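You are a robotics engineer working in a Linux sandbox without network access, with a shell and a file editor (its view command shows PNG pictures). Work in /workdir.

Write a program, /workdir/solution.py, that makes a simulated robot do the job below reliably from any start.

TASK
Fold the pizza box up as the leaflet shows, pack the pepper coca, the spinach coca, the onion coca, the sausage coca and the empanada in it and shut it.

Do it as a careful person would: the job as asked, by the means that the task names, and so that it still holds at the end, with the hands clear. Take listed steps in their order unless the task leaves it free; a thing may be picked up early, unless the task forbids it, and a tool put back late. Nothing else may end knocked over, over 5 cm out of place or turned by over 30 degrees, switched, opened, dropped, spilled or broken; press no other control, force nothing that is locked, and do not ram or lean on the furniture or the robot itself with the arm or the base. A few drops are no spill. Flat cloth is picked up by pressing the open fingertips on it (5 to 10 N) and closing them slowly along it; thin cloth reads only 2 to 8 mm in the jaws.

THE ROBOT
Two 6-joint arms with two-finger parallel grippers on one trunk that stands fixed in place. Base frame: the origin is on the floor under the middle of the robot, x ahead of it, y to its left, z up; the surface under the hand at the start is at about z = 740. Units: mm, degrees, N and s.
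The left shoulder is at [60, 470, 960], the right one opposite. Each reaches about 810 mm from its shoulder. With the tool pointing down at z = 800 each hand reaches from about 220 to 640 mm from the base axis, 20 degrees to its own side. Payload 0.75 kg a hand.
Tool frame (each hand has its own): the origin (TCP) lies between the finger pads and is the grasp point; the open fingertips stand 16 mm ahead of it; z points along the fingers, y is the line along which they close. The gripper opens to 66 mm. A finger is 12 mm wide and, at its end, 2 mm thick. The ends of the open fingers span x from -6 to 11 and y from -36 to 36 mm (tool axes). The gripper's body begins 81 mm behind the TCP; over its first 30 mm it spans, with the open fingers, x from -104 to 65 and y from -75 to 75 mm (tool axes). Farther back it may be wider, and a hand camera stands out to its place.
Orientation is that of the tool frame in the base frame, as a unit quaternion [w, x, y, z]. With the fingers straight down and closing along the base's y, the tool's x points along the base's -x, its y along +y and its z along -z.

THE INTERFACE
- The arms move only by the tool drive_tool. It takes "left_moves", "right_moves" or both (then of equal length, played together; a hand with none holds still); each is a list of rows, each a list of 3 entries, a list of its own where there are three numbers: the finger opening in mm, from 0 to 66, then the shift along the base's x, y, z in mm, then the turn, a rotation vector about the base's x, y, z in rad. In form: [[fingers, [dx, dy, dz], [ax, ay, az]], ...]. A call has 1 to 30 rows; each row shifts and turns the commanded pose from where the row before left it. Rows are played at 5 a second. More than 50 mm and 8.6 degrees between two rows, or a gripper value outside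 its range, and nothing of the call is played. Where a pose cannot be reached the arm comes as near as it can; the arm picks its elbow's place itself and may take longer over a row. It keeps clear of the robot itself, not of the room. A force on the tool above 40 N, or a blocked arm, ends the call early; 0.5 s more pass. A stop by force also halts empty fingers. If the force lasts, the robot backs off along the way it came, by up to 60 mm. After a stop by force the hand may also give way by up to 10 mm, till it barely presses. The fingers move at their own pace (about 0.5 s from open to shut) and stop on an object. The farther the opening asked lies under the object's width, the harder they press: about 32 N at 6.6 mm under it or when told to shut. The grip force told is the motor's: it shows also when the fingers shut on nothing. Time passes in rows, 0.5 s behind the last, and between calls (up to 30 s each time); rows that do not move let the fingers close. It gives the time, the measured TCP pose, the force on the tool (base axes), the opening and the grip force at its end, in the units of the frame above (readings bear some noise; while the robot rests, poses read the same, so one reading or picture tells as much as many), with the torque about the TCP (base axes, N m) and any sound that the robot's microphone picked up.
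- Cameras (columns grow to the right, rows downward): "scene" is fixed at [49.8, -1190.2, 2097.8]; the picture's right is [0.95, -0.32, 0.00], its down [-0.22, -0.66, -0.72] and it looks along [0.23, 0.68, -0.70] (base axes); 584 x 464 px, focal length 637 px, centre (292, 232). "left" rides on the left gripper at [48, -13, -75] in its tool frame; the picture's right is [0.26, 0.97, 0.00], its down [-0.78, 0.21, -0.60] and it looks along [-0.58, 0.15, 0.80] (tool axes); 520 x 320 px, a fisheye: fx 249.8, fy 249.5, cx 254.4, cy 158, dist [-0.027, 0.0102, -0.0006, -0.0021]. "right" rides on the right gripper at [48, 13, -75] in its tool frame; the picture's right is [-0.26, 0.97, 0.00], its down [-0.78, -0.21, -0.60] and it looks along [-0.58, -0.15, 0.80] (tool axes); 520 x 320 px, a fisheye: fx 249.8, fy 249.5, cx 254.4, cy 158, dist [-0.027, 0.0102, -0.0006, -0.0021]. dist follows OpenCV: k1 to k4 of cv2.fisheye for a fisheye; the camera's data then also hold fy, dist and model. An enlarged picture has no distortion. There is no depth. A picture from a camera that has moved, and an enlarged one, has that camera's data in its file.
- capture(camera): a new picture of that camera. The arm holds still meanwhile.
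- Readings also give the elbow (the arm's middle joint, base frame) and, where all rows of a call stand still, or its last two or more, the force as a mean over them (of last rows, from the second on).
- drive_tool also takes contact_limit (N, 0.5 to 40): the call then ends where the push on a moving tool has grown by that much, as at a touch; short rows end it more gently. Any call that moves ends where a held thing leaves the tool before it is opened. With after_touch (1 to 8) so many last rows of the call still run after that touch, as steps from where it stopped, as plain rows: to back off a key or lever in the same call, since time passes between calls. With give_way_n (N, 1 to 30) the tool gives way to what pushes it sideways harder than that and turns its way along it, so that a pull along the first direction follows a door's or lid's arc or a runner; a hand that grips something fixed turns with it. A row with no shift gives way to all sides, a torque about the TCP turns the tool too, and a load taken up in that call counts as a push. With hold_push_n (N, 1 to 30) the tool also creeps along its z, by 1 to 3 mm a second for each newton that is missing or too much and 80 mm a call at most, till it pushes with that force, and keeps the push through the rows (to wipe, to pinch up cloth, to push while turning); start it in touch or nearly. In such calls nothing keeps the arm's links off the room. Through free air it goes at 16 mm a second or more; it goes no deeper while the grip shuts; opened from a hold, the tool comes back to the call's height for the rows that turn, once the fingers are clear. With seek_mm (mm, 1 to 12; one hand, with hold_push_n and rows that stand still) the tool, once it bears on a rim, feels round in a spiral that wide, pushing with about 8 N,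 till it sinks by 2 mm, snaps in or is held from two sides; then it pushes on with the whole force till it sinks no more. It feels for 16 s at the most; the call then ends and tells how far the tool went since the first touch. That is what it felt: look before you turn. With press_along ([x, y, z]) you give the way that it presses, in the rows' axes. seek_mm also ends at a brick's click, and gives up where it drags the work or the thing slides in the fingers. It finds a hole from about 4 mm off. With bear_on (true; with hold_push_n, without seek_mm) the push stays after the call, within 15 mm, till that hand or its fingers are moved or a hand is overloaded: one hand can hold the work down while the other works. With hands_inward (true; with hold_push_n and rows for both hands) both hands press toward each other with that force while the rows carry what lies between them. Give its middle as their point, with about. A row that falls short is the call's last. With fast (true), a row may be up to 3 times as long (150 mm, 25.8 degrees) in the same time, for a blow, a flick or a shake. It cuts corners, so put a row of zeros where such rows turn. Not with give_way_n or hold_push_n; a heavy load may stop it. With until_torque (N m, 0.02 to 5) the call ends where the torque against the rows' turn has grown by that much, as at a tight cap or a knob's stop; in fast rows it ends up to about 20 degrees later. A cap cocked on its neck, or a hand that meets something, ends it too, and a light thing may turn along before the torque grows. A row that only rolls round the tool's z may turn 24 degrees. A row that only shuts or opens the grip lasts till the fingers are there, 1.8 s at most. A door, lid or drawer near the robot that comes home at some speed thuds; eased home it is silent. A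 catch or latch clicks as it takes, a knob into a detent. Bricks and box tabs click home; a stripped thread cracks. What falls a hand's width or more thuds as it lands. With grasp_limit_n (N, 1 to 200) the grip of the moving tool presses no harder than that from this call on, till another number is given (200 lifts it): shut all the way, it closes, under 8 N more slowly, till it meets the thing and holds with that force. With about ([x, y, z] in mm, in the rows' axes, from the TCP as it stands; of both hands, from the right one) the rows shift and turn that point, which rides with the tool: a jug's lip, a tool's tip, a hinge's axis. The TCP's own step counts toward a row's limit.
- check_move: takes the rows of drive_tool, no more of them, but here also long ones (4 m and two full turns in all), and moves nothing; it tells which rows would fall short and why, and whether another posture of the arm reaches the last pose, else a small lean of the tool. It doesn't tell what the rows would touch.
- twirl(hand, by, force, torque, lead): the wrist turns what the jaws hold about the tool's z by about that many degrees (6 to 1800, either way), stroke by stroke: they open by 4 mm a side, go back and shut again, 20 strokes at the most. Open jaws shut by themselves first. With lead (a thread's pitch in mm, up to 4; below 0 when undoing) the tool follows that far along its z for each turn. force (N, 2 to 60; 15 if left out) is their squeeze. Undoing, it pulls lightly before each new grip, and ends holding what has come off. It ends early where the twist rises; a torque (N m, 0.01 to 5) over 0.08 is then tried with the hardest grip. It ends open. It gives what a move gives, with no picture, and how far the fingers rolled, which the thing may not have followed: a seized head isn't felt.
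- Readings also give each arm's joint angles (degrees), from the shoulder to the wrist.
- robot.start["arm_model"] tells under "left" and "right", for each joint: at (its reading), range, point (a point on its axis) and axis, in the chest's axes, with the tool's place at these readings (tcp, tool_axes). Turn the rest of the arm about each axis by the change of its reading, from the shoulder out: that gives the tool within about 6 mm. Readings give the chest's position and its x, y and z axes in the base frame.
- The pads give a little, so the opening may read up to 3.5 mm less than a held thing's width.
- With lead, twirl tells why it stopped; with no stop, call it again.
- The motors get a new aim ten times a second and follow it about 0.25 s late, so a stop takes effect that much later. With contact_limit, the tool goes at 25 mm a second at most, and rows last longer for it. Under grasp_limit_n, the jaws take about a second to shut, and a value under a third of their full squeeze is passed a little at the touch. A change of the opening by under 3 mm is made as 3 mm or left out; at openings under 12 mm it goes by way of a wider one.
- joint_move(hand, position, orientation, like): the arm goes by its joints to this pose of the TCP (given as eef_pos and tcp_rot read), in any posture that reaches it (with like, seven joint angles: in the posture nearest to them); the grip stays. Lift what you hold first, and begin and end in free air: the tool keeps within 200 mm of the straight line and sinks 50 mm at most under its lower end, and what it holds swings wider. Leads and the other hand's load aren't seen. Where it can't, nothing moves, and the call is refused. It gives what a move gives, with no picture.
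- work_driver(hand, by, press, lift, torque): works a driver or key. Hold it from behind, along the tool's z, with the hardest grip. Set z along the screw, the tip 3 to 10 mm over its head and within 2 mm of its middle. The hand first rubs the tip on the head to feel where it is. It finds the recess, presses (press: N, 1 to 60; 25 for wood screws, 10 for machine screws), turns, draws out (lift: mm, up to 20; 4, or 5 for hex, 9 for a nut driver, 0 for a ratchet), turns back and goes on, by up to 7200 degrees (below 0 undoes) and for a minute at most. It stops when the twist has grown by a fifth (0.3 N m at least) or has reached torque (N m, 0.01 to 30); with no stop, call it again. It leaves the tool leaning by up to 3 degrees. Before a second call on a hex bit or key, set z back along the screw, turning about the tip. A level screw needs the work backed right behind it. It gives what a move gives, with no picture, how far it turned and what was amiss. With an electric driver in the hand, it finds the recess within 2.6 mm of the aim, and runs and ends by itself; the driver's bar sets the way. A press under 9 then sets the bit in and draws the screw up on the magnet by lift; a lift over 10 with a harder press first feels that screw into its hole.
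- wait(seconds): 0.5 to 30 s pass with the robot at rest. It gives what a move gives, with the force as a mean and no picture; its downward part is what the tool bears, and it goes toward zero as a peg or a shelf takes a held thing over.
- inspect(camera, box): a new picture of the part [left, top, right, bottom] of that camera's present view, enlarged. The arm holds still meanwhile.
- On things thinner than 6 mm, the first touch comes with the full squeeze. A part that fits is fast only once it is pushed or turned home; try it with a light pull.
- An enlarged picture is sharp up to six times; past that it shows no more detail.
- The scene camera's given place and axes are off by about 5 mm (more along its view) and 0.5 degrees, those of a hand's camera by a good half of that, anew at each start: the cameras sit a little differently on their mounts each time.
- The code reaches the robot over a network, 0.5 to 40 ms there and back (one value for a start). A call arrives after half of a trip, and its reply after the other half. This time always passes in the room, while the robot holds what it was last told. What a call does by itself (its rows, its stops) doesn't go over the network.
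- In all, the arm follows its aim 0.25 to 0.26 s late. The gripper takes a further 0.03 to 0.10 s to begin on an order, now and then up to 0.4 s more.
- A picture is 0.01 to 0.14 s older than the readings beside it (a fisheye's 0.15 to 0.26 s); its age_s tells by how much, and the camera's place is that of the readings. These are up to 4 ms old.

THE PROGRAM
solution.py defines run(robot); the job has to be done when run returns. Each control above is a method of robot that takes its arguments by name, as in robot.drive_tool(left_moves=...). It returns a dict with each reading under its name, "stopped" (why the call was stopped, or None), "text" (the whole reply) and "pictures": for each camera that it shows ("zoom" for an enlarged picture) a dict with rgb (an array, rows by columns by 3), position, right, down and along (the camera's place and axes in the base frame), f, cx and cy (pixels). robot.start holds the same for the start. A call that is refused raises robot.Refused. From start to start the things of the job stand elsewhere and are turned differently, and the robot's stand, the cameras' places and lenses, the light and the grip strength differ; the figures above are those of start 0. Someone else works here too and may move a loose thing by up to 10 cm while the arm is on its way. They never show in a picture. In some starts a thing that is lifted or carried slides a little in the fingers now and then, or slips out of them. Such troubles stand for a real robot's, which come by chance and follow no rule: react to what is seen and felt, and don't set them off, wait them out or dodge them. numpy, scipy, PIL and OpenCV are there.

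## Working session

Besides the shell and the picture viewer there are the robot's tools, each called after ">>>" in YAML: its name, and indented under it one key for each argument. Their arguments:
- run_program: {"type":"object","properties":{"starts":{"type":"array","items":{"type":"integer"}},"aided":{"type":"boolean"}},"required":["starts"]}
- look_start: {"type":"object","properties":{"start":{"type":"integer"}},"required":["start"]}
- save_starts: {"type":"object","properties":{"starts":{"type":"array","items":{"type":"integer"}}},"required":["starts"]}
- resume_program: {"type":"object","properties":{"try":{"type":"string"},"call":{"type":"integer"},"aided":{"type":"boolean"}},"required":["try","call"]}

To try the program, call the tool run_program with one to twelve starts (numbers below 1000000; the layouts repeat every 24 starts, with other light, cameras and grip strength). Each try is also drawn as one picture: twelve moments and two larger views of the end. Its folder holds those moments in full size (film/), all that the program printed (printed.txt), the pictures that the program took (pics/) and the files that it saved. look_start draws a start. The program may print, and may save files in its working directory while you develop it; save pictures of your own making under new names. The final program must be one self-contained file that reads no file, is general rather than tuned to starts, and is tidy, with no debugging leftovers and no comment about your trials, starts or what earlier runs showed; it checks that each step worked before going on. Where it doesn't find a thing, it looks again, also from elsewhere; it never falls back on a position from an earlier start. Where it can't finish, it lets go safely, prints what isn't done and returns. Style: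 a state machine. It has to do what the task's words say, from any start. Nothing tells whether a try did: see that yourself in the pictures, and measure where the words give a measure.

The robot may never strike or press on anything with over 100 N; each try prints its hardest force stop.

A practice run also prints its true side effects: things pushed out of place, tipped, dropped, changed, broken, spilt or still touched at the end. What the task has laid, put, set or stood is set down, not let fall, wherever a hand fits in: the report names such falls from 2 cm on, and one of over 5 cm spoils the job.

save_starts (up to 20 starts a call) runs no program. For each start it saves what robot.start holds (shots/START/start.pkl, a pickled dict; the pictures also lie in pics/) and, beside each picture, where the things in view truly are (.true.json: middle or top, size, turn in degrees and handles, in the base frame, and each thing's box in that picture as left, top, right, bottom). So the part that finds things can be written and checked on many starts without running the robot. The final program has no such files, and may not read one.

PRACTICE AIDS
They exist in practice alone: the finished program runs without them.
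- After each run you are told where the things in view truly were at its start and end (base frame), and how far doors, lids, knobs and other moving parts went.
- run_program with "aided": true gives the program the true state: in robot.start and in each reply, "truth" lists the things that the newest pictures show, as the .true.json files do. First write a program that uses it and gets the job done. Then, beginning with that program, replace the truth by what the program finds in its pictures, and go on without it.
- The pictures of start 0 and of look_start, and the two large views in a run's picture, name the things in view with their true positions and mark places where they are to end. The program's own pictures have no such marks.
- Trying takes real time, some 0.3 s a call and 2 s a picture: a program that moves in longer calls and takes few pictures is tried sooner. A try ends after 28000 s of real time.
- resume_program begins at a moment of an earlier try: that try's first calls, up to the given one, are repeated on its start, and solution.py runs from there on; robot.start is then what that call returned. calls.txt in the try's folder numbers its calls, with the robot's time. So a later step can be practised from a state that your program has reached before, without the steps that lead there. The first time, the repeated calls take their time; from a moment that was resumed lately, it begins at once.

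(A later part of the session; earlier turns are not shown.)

```bash
cd /workdir; cat dev/lib2.py
```

```text
import numpy as np, cv2
from scipy.spatial.transform import Rotation as Rot
from scipy import ndimage as ndi
np.set_printoptions(precision=1, suppress=True, linewidth=200)
def rv(v): return cv2.Rodrigues(np.asarray(v,float))[0]
def logR(R): return Rot.from_matrix(R).as_rotvec()
def unit(v): v=np.asarray(v,float); return v/(np.linalg.norm(v)+1e-12)
def rad(a): return np.radians(a)
X,Y,Z=np.eye(3); DOWN=np.diag([-1.,1,-1])
def frame(z,y):
    z=unit(z); y=np.asarray(y,float); y=unit(y-z*(y@z)); return np.c_[np.cross(y,z),y,z]
def lean(d,a): return unit(d)*np.sin(rad(a))-Z*np.cos(rad(a))
SH={'left':np.array([60,470,960.]),'right':np.array([60,-470,960.])}
def other(h): return 'left' if h=='right' else 'right'
def outward(h,P): d=np.array(P)-SH[h]; d[2]=0; return unit(d)
def natural(h,P,a):
    d=outward(h,P); return frame(lean(d,a),np.cross(Z,d))
def tipto(P,R,y=0.,x=2.5): return np.asarray(P,float)-R@np.array([x,y,16.])
FRIC=rad(np.array([.1,.68,.3,.2,.28,.2])); STIFF=np.degrees(np.array([.9,5,4,.2,1.3,.18]))*1000
def diff(a,b): return np.r_[a[0]-b[0],logR(a[1]@b[1].T)]
def plus(a,d): return a[0]+d[:3],rv(d[3:])@a[1]
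def mul(a,b): return a[0]+a[1]@b[0],a[1]@b[1]
def inv(a): return -a[1].T@a[0],a[1].T
class Kin:
    def __init__(s,m,chest=(0,0,960.)):
        k=[0,1,3,4,5,6]
        s.at=np.array(m['at'])[k]; s.rng=np.array(m['range'])[k]; s.pt=np.array(m['point'])[k]+chest
        s.ax=np.array([unit(m['axis'][i]) for i in k]); s.p0=np.array(m['tcp'])+chest
        u,_,vt=np.linalg.svd(np.array(m['tool_axes']).T); s.R0=u@vt
        s.sh=np.array([60,470*np.sign(s.pt[0][1]),960.]); s.sign=np.ones(6); J=s.fk(np.zeros(6))[2][3:]; s.sign=np.sign(J[1]+J[2])
    def fk(s,q):
        R=np.eye(3); t=np.zeros(3); P=[];A=[]
        for i in range(6):
            P.append(R@s.pt[i]+t); A.append(R@s.ax[i])
            Ri=rv(s.ax[i]*rad(q[i]-s.at[i]))
            t=t+R@(s.pt[i]-Ri@s.pt[i]); R=R@Ri
        p=R@s.p0+t; A=np.array(A)
        return p,R@s.R0,np.r_[np.cross(A,p-np.array(P)).T,A.T]
    def solve(s,p,R,q0=None):
        "joint angles for a pose, and how far the wrist is beyond reach"
        w=p-199.7*R[:,2]-s.sh; r=np.hypot(w[0],w[1]); c=(r*r+w[2]**2-305.86**2-9e4)/(600*305.86); d=np.arccos(np.clip(c,-1,1))
        yaw=np.arctan2(w[1],w[0]); up=np.arctan2(r,w[2])-np.arctan2(300*np.sin(d),305.86+300*np.cos(d))
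        M=(rv(Z*yaw)@rv(Y*(up+d))).T@R; a,b,e=np.arctan2(M[1,2],M[0,2]),np.arccos(np.clip(M[2,2],-1,1)),np.arctan2(M[2,1],-M[2,0])
        q=np.degrees([yaw,up-.1961,d+.1961,a,b,e])*s.sign
        if q0 is not None:
            Q=np.array([q,q*[1,1,1,1,-1,1]+[0,0,0,180,0,180]]); Q=q0+(Q-q0+180)%360-180; q=Q[abs(Q-q0).sum(1).argmin()]
        return q,max(0,np.hypot(r,w[2])-605.8)
    def ik(s,p,R,q0,it=0):
        q,e=s.solve(p,R,np.array(q0,float)); return q,e+np.maximum(np.maximum(s.rng[:,0]-q,q-s.rng[:,1]),0).sum()*4,s.fk(q)[2]
    def shift(s,pose,q,dq): return mul(pose,mul(inv(s.fk(q)[:2]),s.fk(q+dq)[:2]))
# ---- cameras
def cam_pose(p):
    u,_,vt=np.linalg.svd(np.c_[p['right'],p['down'],p['along']]); return np.array(p['position'],float),u@vt
def project(p,X):
    if p.get('model')=='fisheye':
        r=np.hypot(X[...,0],X[...,1])+1e-9; t=np.arctan2(r,X[...,2]); k=p['dist']; t2=t*t
        s=t*(1+t2*(k[0]+t2*(k[1]+t2*(k[2]+t2*k[3]))))/r
        return np.stack([p['f']*X[...,0]*s+p['cx'],p['fy']*X[...,1]*s+p['cy']],-1)-0.5
    z=np.maximum(X[...,2],1e-3)
    return np.stack([p['f']*X[...,0]/z+p['cx'],p['f']*X[...,1]/z+p['cy']],-1)-0.5
def rays(p,px):
    px=np.asarray(px,float)+0.5; x=(px[...,0]-p['cx'])/p['f']; y=(px[...,1]-p['cy'])/p.get('fy',p['f'])
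    if p.get('model')=='fisheye':
        d=np.hypot(x,y)+1e-9; t=d.copy(); k=p['dist']
        for _ in range(8): t2=t*t; t=d/(1+t2*(k[0]+t2*(k[1]+t2*(k[2]+t2*k[3]))))
        return np.stack([x/d*np.sin(t),y/d*np.sin(t),np.cos(t)],-1)
    v=np.stack([x,y,np.ones_like(x)],-1); return v/np.linalg.norm(v,axis=-1,keepdims=True)
def sample(im,px): return ndi.map_coordinates(im,[px[...,1],px[...,0]],order=1,mode='nearest')
HALF=[(0,-199.8),(38.5,-199.8),(38.5,-202.4),(71.5,-202.4),(71.5,-199.8),(95,-199.8),(98,-149.2),(98,-142.7),(104.5,-142.7),(104.5,-146.8),(141,-146.8),(150.9,-127),(150.9,-88.2),(152.7,-88.2),(152.7,88.2),(150.9,88.2),(150.9,127),(141,146.8),(104.5,146.8),(104.5,142.7),(97,142.7),(97,149),(108,152),(116,159),(124,169),(132,182),(139,196),(139,292.5),(97,308),(97,315.6),(92,315.6),(80,357.6),(0,357.6)]
def outline(): h=np.array(HALF,float); return np.r_[h,h[-2:0:-1]*[-1,1]]
def sdf(poly,res=0.5,ext=(-260,260,-320,480)):
    W=int((ext[1]-ext[0])/res); H=int((ext[3]-ext[2])/res); m=np.zeros((H*2,W*2),np.uint8)
    cv2.fillPoly(m,[np.round(((poly-[ext[0],ext[2]])/res*2-.5)*16).astype(np.int32)],255,shift=4)
    d=(cv2.distanceTransform(255-m,cv2.DIST_L2,5)-cv2.distanceTransform(m,cv2.DIST_L2,5))*res/2+res/4
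    d=cv2.resize(d,(W,H),interpolation=cv2.INTER_AREA); gy,gx=np.gradient(cv2.GaussianBlur(d,(0,0),1),res)
    return lambda P:[sample(a,(P[:,:2]-[ext[0],ext[2]])/res-.5) for a in (d,gx,gy)]
def card_edges(rgb):
    im=cv2.GaussianBlur(rgb.astype(np.float32),(0,0),0.8)+4; B=im[...,2]; red=np.log(im[...,0]/B)
    gx=cv2.Sobel(B,cv2.CV_32F,1,0)/8; gy=cv2.Sobel(B,cv2.CV_32F,0,1)/8; m=np.hypot(gx,gy)
    ys,xs=np.nonzero((m>4)&(m>0.07*B)); P=np.c_[xs,ys].astype(float); n=-np.c_[gx[ys,xs],gy[ys,xs]]/m[ys,xs,None]
    at=lambda a,t: sample(a,P+n*t)
    a,b,c=at(m,-1),at(m,0),at(m,1); ok=(b>=a)&(b>c); P,n,a,b,c=P[ok],n[ok],a[ok],b[ok],c[ok]
    P+=n*(0.5*(a-c)/(a-2*b+c))[:,None]
    ok=(at(red,6)-at(red,-3)>0.35)&(at(B,-3)>1.5*at(B,5))&(at(red,-3)<0.35)&(at(B,-3)>45)
    return P[ok],n[ok]
def finger_lines(w):
    "points on the fingertips' silhouettes, a step along each line, and a point inside the finger"
    A=np.array([7.7,w/2,16]); B=np.array([-2.6,w/2,16]); P=[];T=[]
    for a,b,n in ((A+Y,A+Y+np.array([.2,.46,-1])*18,8),(A,B,6),(B,B+np.array([-.32,.09,-1])*25,8)):
        for t in np.linspace(.2,.85,n): P.append(a+(b-a)*t); T.append(unit(b-a))
    P=np.array(P); T=np.array(T); I=np.tile([2.5,w/2+2,6],(len(P),1)); m=[1,-1,1]
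    return np.r_[P,P*m],np.r_[T,T*m],np.r_[I,I*m]
class Est:
    "joint offsets (deg) and camera mount (mm, deg) of each arm, and the box's place (mm, deg)"
    def __init__(s):
        s.x=np.zeros(27); s.P=np.diag(np.array(([1.2,1,1,2.5,2,1.5]+[3]*3+[.3]*3)*2+[300,300,90.])**2); s.f=sdf(outline())
    def o(s,h): return 0 if h=='left' else 12
    def box(s,x=None): x=s.x if x is None else x; return np.array([x[24],x[25],740.]),rv(Z*rad(x[26]))
    def loosen(s,mm,deg): s.P[24:,24:]+=np.diag([mm,mm,deg])**2
    def setbox(s,b,mm,deg): s.x[24:]=b; s.P[24:]=0; s.P[:,24:]=0; s.loosen(mm,deg)
    def mount(s,a,p,x):
        m=mul(inv(a.read()),cam_pose(p)); d=x[s.o(a.h)+6:][:6]; return plus(m,np.r_[d[:3],rad(d[3:])])
    def cam(s,a,p,x=None):
        x=s.x if x is None else x
        return mul(inv(s.box(x)),mul(a.kin.shift(a.read(),a.q(),x[s.o(a.h):][:6]),s.mount(a,p,x)))
    def jac(s,f,idx):
        c=f(s.x); G=np.zeros((6,len(s.x)))
        for i in idx: x=s.x.copy(); x[i]+=.05; G[:,i]=diff(f(x),c)/.05
        return c,G
    def update(s,G,N,d,H):
        "d, H: the posterior mean of a pose offset and the measurement's information"
        S=G@s.P@G.T+N; K=s.P@G.T@np.linalg.inv(S); s.x=s.x+K@d
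        s.P=s.P-K@(S-np.linalg.inv(np.linalg.inv(S)+H))@K.T
    def fingers(s,a,p):
        o=s.o(a.h); c0,G=s.jac(lambda x:s.mount(a,p,x),range(o+6,o+12)); N=np.diag([.25]*3+[.001]*3)**2; L=np.linalg.inv(G@s.P@G.T+N)
        P,T,I=finger_lines(a.g.r[a.h+'_width']); im=cv2.GaussianBlur(p['rgb'].astype(np.float32).max(2),(0,0),.7); d=np.zeros(6)
        def at(d):
            c=plus(c0,d); px=project(p,(P-c[0])@c[1]); t=project(p,(P+T-c[0])@c[1])-px; n=np.c_[t[:,1],-t[:,0]]; n/=np.linalg.norm(n,axis=1)[:,None]
            return px,n*np.sign(((px-project(p,(I-c[0])@c[1]))*n).sum(1))[:,None]
        if s.P[o+6,o+6]>2:
            best=-1e9; sh=np.stack(np.meshgrid(np.arange(-26,27),np.arange(-26,27)),-1).reshape(-1,1,2); lg=np.log(im+10)
            for dr in (-7.5,-5,-2.5,0,2.5,5,7.5):
                e=np.r_[c0[1][:,2]*dr,0,0,0]; px,n=at(e); sc=np.clip(sample(lg,px+sh+n*1.5)-sample(lg,px+sh-n*1.5),-.5,.6).sum(1)
                if sc.max()>best: best=sc.max(); k=sh[sc.argmax(),0]; d=e-np.r_[c0[1][:,:2]@k*(105-dr)/p['f'],0,0,0]
        for r in (4,3,2,2):
            px,n=at(d); ts=np.arange(-r-1,r+1.1,.5); prof=sample(im,px[:,None]+n[:,None]*ts[:,None]); gr=prof[:,2:]-prof[:,:-2]
            k=gr[:,1:-1].argmax(1)+1; i=np.arange(len(px)); u,v,w=gr[i,k-1],gr[i,k],gr[i,k+1]; e=ts[k+1]+np.clip(.25*(u-w)/np.minimum(u-2*v+w,-1e-6),-.5,.5)
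            J=np.stack([((at(d+h)[0]-px)*n).sum(1)/h.sum() for h in np.diag([.1]*3+[.001]*3)],1); W=(v>10)/(1+(e/(r/3))**2)**2/.6**2
            H=J.T@(J*W[:,None]); d=d+np.linalg.solve(H+L,J.T@(W*e)-L@d)
        good=((v>10)&(abs(e)<1)).sum()
        if good>24: s.update(G,N,d,H)
        return good
    def blank(s,a,p,keep=None):
        o=s.o(a.h); c0,G=s.jac(lambda x:s.cam(a,p,x),[*range(o,o+12),24,25,26]); N=np.diag([.5]*3+[.002]*3)**2; L=np.linalg.inv(G@s.P@G.T+N)
        P,n=card_edges(p['rgb']); r1=rays(p,P); r2=rays(p,P+n); d=np.zeros(6)
        for sc in (20,12,8,5,3,2,1.5,1,1):
            for _ in range(3):
                c,R=plus(c0,d); w=r1@R.T; wz=np.minimum(w[:,2],-1e-3); t=(3-c[2])/wz; Q=c+w*t[:,None]
                w2=r2@R.T; M=(c+w2*((3-c[2])/np.minimum(w2[:,2],-1e-3))[:,None]-Q)[:,:2]
                e,gx,gy=s.f(Q); g=np.c_[gx,gy]; dot=(M*g).sum(1); g3=np.c_[g,-(g*w[:,:2]).sum(1)/wz]
                J=np.c_[g3,np.cross(w*t[:,None],g3)]; sig=np.maximum(abs(dot),t/p['f']); ok=(dot>0.3*np.linalg.norm(M,axis=1))&(wz<-0.15)
                if keep: ok&=keep(Q)
                r=e/sig; W=ok/(1+(r/sc)**2)**2/sig**2/(5*max(1,sc)); H=J.T@(J*W[:,None]); d-=np.linalg.solve(H+L,J.T@(W*e)+L@d)
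        inl=(ok&(abs(r)<1.5)).sum()
        if inl>100: s.update(G,N,d,H)
        return inl,len(P),d
# ---- motion
class Arm:
    frozen=None
    def __init__(s,g,h,model):
        s.g=g; s.h=h; s.kin=Kin(model); s.cmd=s.read(); s.des=s.read(); s.lag=np.zeros(6); s.bias=np.zeros(6); s.force=np.zeros(3)
        w=g.r[h+'_width']; s.w=66. if w>60 else (0. if w<2 else w)
    def read(s):
        r=s.g.r; q=r[s.h+'_tcp_rot']; return np.array(r[s.h+'_eef_pos'],float), Rot.from_quat([q[1],q[2],q[3],q[0]]).as_matrix()
    def dq(s): return s.g.e.x[s.g.e.o(s.h):][:6]
    def pose(s): return s.kin.shift(s.read(),s.q(),s.dq())
    def q(s): return np.array(s.g.r[s.h+'_joint angles'])[[0,1,3,4,5,6]]
    def F(s): return np.array(s.g.r[s.h+'_contact_force'])
    def plan(s,way,step,turn):
        "way: tuples (p,R,w,force) of the true tool pose; returns list of (row,state)"
        dq=s.dq(); q,_,J=s.kin.ik(*s.des,s.q()); des=s.kin.shift(s.des,q,dq); q=q+dq
        cmd=s.cmd; lag=s.lag.copy(); w=s.w; F=s.force; out=[]
        for wp in way:
            wp=list(wp)+[None]*(4-len(wp))
            tgt=(des[0] if wp[0] is None else np.array(wp[0],float), des[1] if wp[1] is None else wp[1]); w=w if wp[2] is None else wp[2]
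            F1=F if wp[3] is None else np.array(wp[3],float)
            d=diff(tgt,des); n=max(1,int(np.ceil(max(np.linalg.norm(d[:3])/step,np.degrees(np.linalg.norm(d[3:]))/turn,np.linalg.norm(F1-F)/5)-1e-6)))
            for i in range(1,n+1):
                x=plus(des,d*i/n); q1,_,J=s.kin.ik(*x,q,8); Fi=F+(F1-F)*i/n
                lag=np.clip(lag+(q1-q)/0.06,-1,1) if s.frozen is None else s.frozen; q=q1; x=s.kin.shift(x,q,-dq)
                tau=J.T@np.r_[Fi,np.cross(x[1][:,2]*16,Fi)]
                c=plus(x,s.bias+J@(FRIC*lag+tau/STIFF)); dd=diff(c,cmd)
                m=int(np.ceil(max(np.linalg.norm(dd[:3])/49,np.degrees(np.linalg.norm(dd[3:]))/8.5,1e-6)))
                for k in range(m):
                    cmd=plus(cmd,dd/m); out.append(([float(w),(dd[:3]/m).tolist(),(dd[3:]/m).tolist()],(cmd,x,lag,w,Fi)))
            des=tgt; F=F1
        return out
    def push(s):
        J=s.kin.fk(s.q())[2]; return s.F()+np.linalg.solve(J.T,STIFF*FRIC*s.lag)[:3]
    def freeze(s,p0,p1):
        "fix the friction feed-forward for a move in contact"
        q0=s.kin.ik(*p0[:2],s.q())[0]; s.frozen=np.clip((s.kin.ik(*p1[:2],q0)[0]-q0)/1.,-1,1)*.85
    def route(s,p,R,w=None,over=0):
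        "waypoints to a pose that turn the joints the way their ranges allow"
        p0,R0=s.aim(); q0=s.kin.solve(p0,R0,s.q())[0]; q1=s.kin.solve(p,R)[0]; n=int(abs(q1-q0).max()/20)+1; z=max(p0[2],p[2],over); way=[(np.r_[p0[:2],z],None,w)] if z>p0[2]+3 else []
        return way+[(np.r_[(p0+(p-p0)*k/n)[:2],z],s.kin.fk(q0+(q1-q0)*k/n)[1],w) for k in range(1,n+1)]+[(p,R,w)]
    def aim(s): return s.kin.shift(s.des,s.q(),s.dq())
    def miss(s): r=s.read(); return s.des[0]-r[0]+(s.des[1]-r[1])[:,2]*16
    def needed(s,n=3,gain=.8,cap=14):
        "the push that would make up for what the fingertip lags behind its aim (n=2: level only)"
        J=s.kin.fk(s.q())[2]; J=J[:3]+np.cross(J[3:].T,s.read()[1][:,2]*16).T; C=(J/STIFF)@J.T; F=s.force.copy()
        F[:n]+=gain*np.linalg.solve(C[:n,:n]+.15*np.eye(n),s.miss()[:n]); F[:n]*=min(1,cap/max(np.linalg.norm(F[:n]),1e-6)); return F
    def learn(s):
        m=s.read(); J=s.kin.fk(s.q())[2]
        s.bias=diff(s.cmd,m)-J@(FRIC*s.lag); s.des=m
        if np.linalg.norm(s.bias[3:])>rad(6): print('resync',s.h,s.bias[:3],np.degrees(s.bias[3:])); s.bias=np.zeros(6); s.cmd=plus(m,J@(FRIC*s.lag))
LOG=[]; PICS=[]; MARKS={}; RESUME=None
def done():
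    import pickle; pickle.dump((LOG,PICS),open('log.pkl','wb')); pickle.dump(MARKS,open('marks.pkl','wb')); print(' '*1600)
class Abort(Exception): pass
HOME=np.array([392,15,178.])
def run(robot):
    try: main(Rig(robot),robot)
    except Abort: pass
    finally: done()
class Rig:
    strict=True; mute=()
    def __init__(s,robot):
        s.robot=robot; s.r=robot.start; s.T={}; s.n=0; s.note(s.r); s.e=Est()
        s.m={}; s.skip=None
        if s.r.get('time',0)>0.5:
            import pickle; MARKS.update(pickle.load(open(f'/workdir/runs/{RESUME[0]}/marks.pkl','rb'))); k=MARKS[RESUME[1]]; s.skip=RESUME[1]
            s.model,s.scene,s.n,s.e.x,s.e.P,s.m,s.r=k['g']; s.T={**k['T'],**s.T}; s.box()
        else: s.model=s.r['arm_model']; s.scene=s.r['pictures']['scene']
        s.a={h:Arm(s,h,s.model[h]) for h in SH}; s.L=s.a['left']; s.R=s.a['right']
        if s.skip:
            for h in SH: s.a[h].__dict__.update(k[h])
    def stages(s,*L):
        import copy
        for name,f in L:
            if s.skip:
                if s.skip==name: s.skip=None
                continue
            f(); s.ang('== '+name)
            MARKS[name]=copy.deepcopy({'g':(s.model,s.scene,s.n,s.e.x,s.e.P,s.m,{k:v for k,v in s.r.items() if k!='pictures'}),'T':s.T,**{h:{k:v for k,v in s.a[h].__dict__.items() if k not in('g','kin')} for h in SH}})
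    def note(s,r):
        if 'left_eef_pos' in r: s.r=r
        for t in r.get('truth',[]) or []: s.T[t['name'].replace('pizza box ','')]=t
        s.fresh={t['name'].replace('pizza box ','') for t in r.get('truth',[]) or []}
        return r
    def go(s,left=None,right=None,step=30,turn=6,free=False,late=False,**kw):
        pl={h:s.a[h].plan(w,step,turn) for h,w in (('left',left),('right',right)) if w}
        for h,v in pl.items():
            if late: v.append(([v[-1][0][0],[0,0,0],[0,0,0]],v[-1][1])); ws=[s.a[h].w]+[x[0][0] for x in v]; v[:]=[([float(w),*x[0][1:]],x[1][:3]+(w,x[1][4])) for x,w in zip(v,ws)]
        n=max(map(len,pl.values()))
        for h,v in pl.items(): v+=[([v[-1][0][0],[0,0,0],[0,0,0]],v[-1][1])]*(n-len(v))
        for i in range(0,n,30):
            r=s.note(s.robot.drive_tool(**{h+'_moves':[x[0] for x in v[i:i+30]] for h,v in pl.items()},**kw)); s.n+=1
            bad=False
            for h,v in pl.items():
                a=s.a[h]; a.cmd,a.des,a.lag,a.w,a.force=v[i:i+30][-1][1]
                short=[r[k] for k in r if k.startswith(h+' hand out')]
                if short: print('!! short',s.n,h,short[0][-60:]); d=diff(a.cmd,a.des); a.des=a.read(); a.cmd=plus(a.des,d)
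                if r['stopped']: a.cmd=a.read(); a.des=plus(a.cmd,-a.bias); a.lag=np.zeros(6); a.force=np.zeros(3); a.frozen=None; bad=True; print('!!',s.n,h,r['stopped'][11:70])
            snd=[l for l in r['text'].split('\n') if 'sound' in l or 'click' in l or 'heard' in l]
            if snd: print('SOUND',s.n,snd)
            LOG.append(({k:v for k,v in r.items() if k not in('pictures',)},{h:(s.a[h].cmd,s.a[h].des,s.a[h].lag,s.a[h].force) for h in SH}))
            if bad and s.strict: raise Abort()
            if bad: return False
        s.err={h:diff(s.a[h].read(),s.a[h].des) for h in pl}
        if free:
            for h in pl: s.a[h].learn()
        return True
    def fly(s,h,p,R,w=None,over=0): return s.mv(h,*s.a[h].route(p,R,w,over),free=True,step=45,turn=8)
    def mv(s,h,*way,**kw): return s.go(**{h:list(way)},**kw)
    def ang(s,tag=''):
        short=lambda n:''.join(w[0] for w in n.split()).upper()
        b=s.T['pizza box']
        print(s.n,tag,'box',*map(int,b['centre']),int(b['yaw']),b['tilt'] or '',' '.join(f"{short(n)}={t['now']:.0f}" for n,t in s.T.items() if 'now' in t and abs(t['now'])>1.4 and n in s.fresh and not any(k in n for k in s.mute)))
    def cap(s,cam):
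        s.n+=1; p=s.note(s.robot.capture(camera=cam))['pictures'][cam]; PICS.append((cam,p,{k:v for k,v in s.r.items() if k not in('pictures','truth')},dict(s.T),s.e.x.copy())); return p
    def look(s,h,keep=None,say=False):
        p=s.cap(h); a=s.a[h]; k=s.e.fingers(a,p) if a.w>30 else 0; n,m,d=s.e.blank(a,p,keep); s.box()
        if say: print(s.n,'look',h,k,n,m,d[:3],np.degrees(d[3:]))
    def zoom(s,p,size=300):
        c=s.scene; X=np.array(p)-c['position']; z=X@c['along']; x=c['f']*(X@c['right'])/z+c['cx']; y=c['f']*(X@c['down'])/z+c['cy']; r=c['f']*size/z/2
        s.n+=1
        return s.note(s.robot.inspect(camera='scene',box=[int(max(0,x-r)),int(max(0,y-r*.8)),int(min(584,x+r)),int(min(464,y+r*.8))]))['pictures']['zoom']
    def truebox(s):
        b=s.T['pizza box']; s.e.setbox([*b['centre'][:2],b['yaw']],.5,.3); s.box()
    def box(s): s.C,s.B=s.e.box(); s.U,s.V=s.B[:,0],s.B[:,1]
    def W(s,u,v,z): return s.C+s.B@np.array([u,v,z],float)
    def tip(s,h,side=0):
        p,R=s.a[h].pose(); return s.B.T@(p+R@[2.5,side*s.r[h+'_width']/2,16]-s.C)
    def st(s,h,side=0,tag=''): s.ang(f"{tag} tip{s.tip(h,side)} F{s.B.T@s.a[h].F()}")
    def st2(s,h,tag=''): s.ang(f"{tag} {s.tip(h,1)}{s.tip(h,-1)} w{s.r[h+'_width']:.1f} F{s.B.T@s.a[h].F()}")
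PARK={'left':np.array([300,380,960.]),'right':np.array([300,-380,960.])}
def calibrate(g,hands=SH,say=False):
    g.truebox(); g.go(left=[(PARK['left'],DOWN)],right=[(PARK['right'],DOWN)],free=True,step=45)
    for h in hands:
        sg=1 if h=='left' else -1; C=min((g.W(u,v,0) for u in(-40,0,40) for v in range(-100,260,20)),key=lambda P:abs(np.hypot(*(P-SH[h])[:2])-470)+abs(P[0]-380)/3)
        for d,a,roll in (((-20,50,120),0,0),((30,20,110),15,-50),((0,0,90),15,50)):
            P=C+np.array(d)*[1,sg,1]; R=natural(h,P,a)@rv(Z*rad(roll)*sg)
            g.fly(h,P,R,66); g.mv(h,(None,),free=True); g.look(h,say=say)
        g.fly(h,PARK[h],DOWN)
        if say: print(g.e.x[g.e.o(h):][:12],g.e.x[24:])
def settle(g,h,p,R,w=None,n=2,step=10):
    for _ in range(n): g.mv(h,(p,R,w),step=step,free=True)
def press(g,h,P,R,y=0,force=10,w=None,hover=60):
    T=tipto(P,R,y)
    g.mv(h,(T+Z*hover,R,w),(T+Z*25,),free=True); g.mv(h,(T+Z*6,),step=8,free=True)
    g.mv(h,(T-Z*1,),(None,None,None,-Z*force),step=4)
def release(g,h,up=80):
    a=g.a[h]; g.mv(h,(None,None,None,[0,0,0]),(a.aim()[0]+Z*up,),free=True)
def chisel(d,a,D405):
    R=frame(lean(d,a),d)
    if R[:,0]@D405>0: R=frame(lean(d,a),-np.asarray(d))
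    return R,-np.sign(R[2,1])
```

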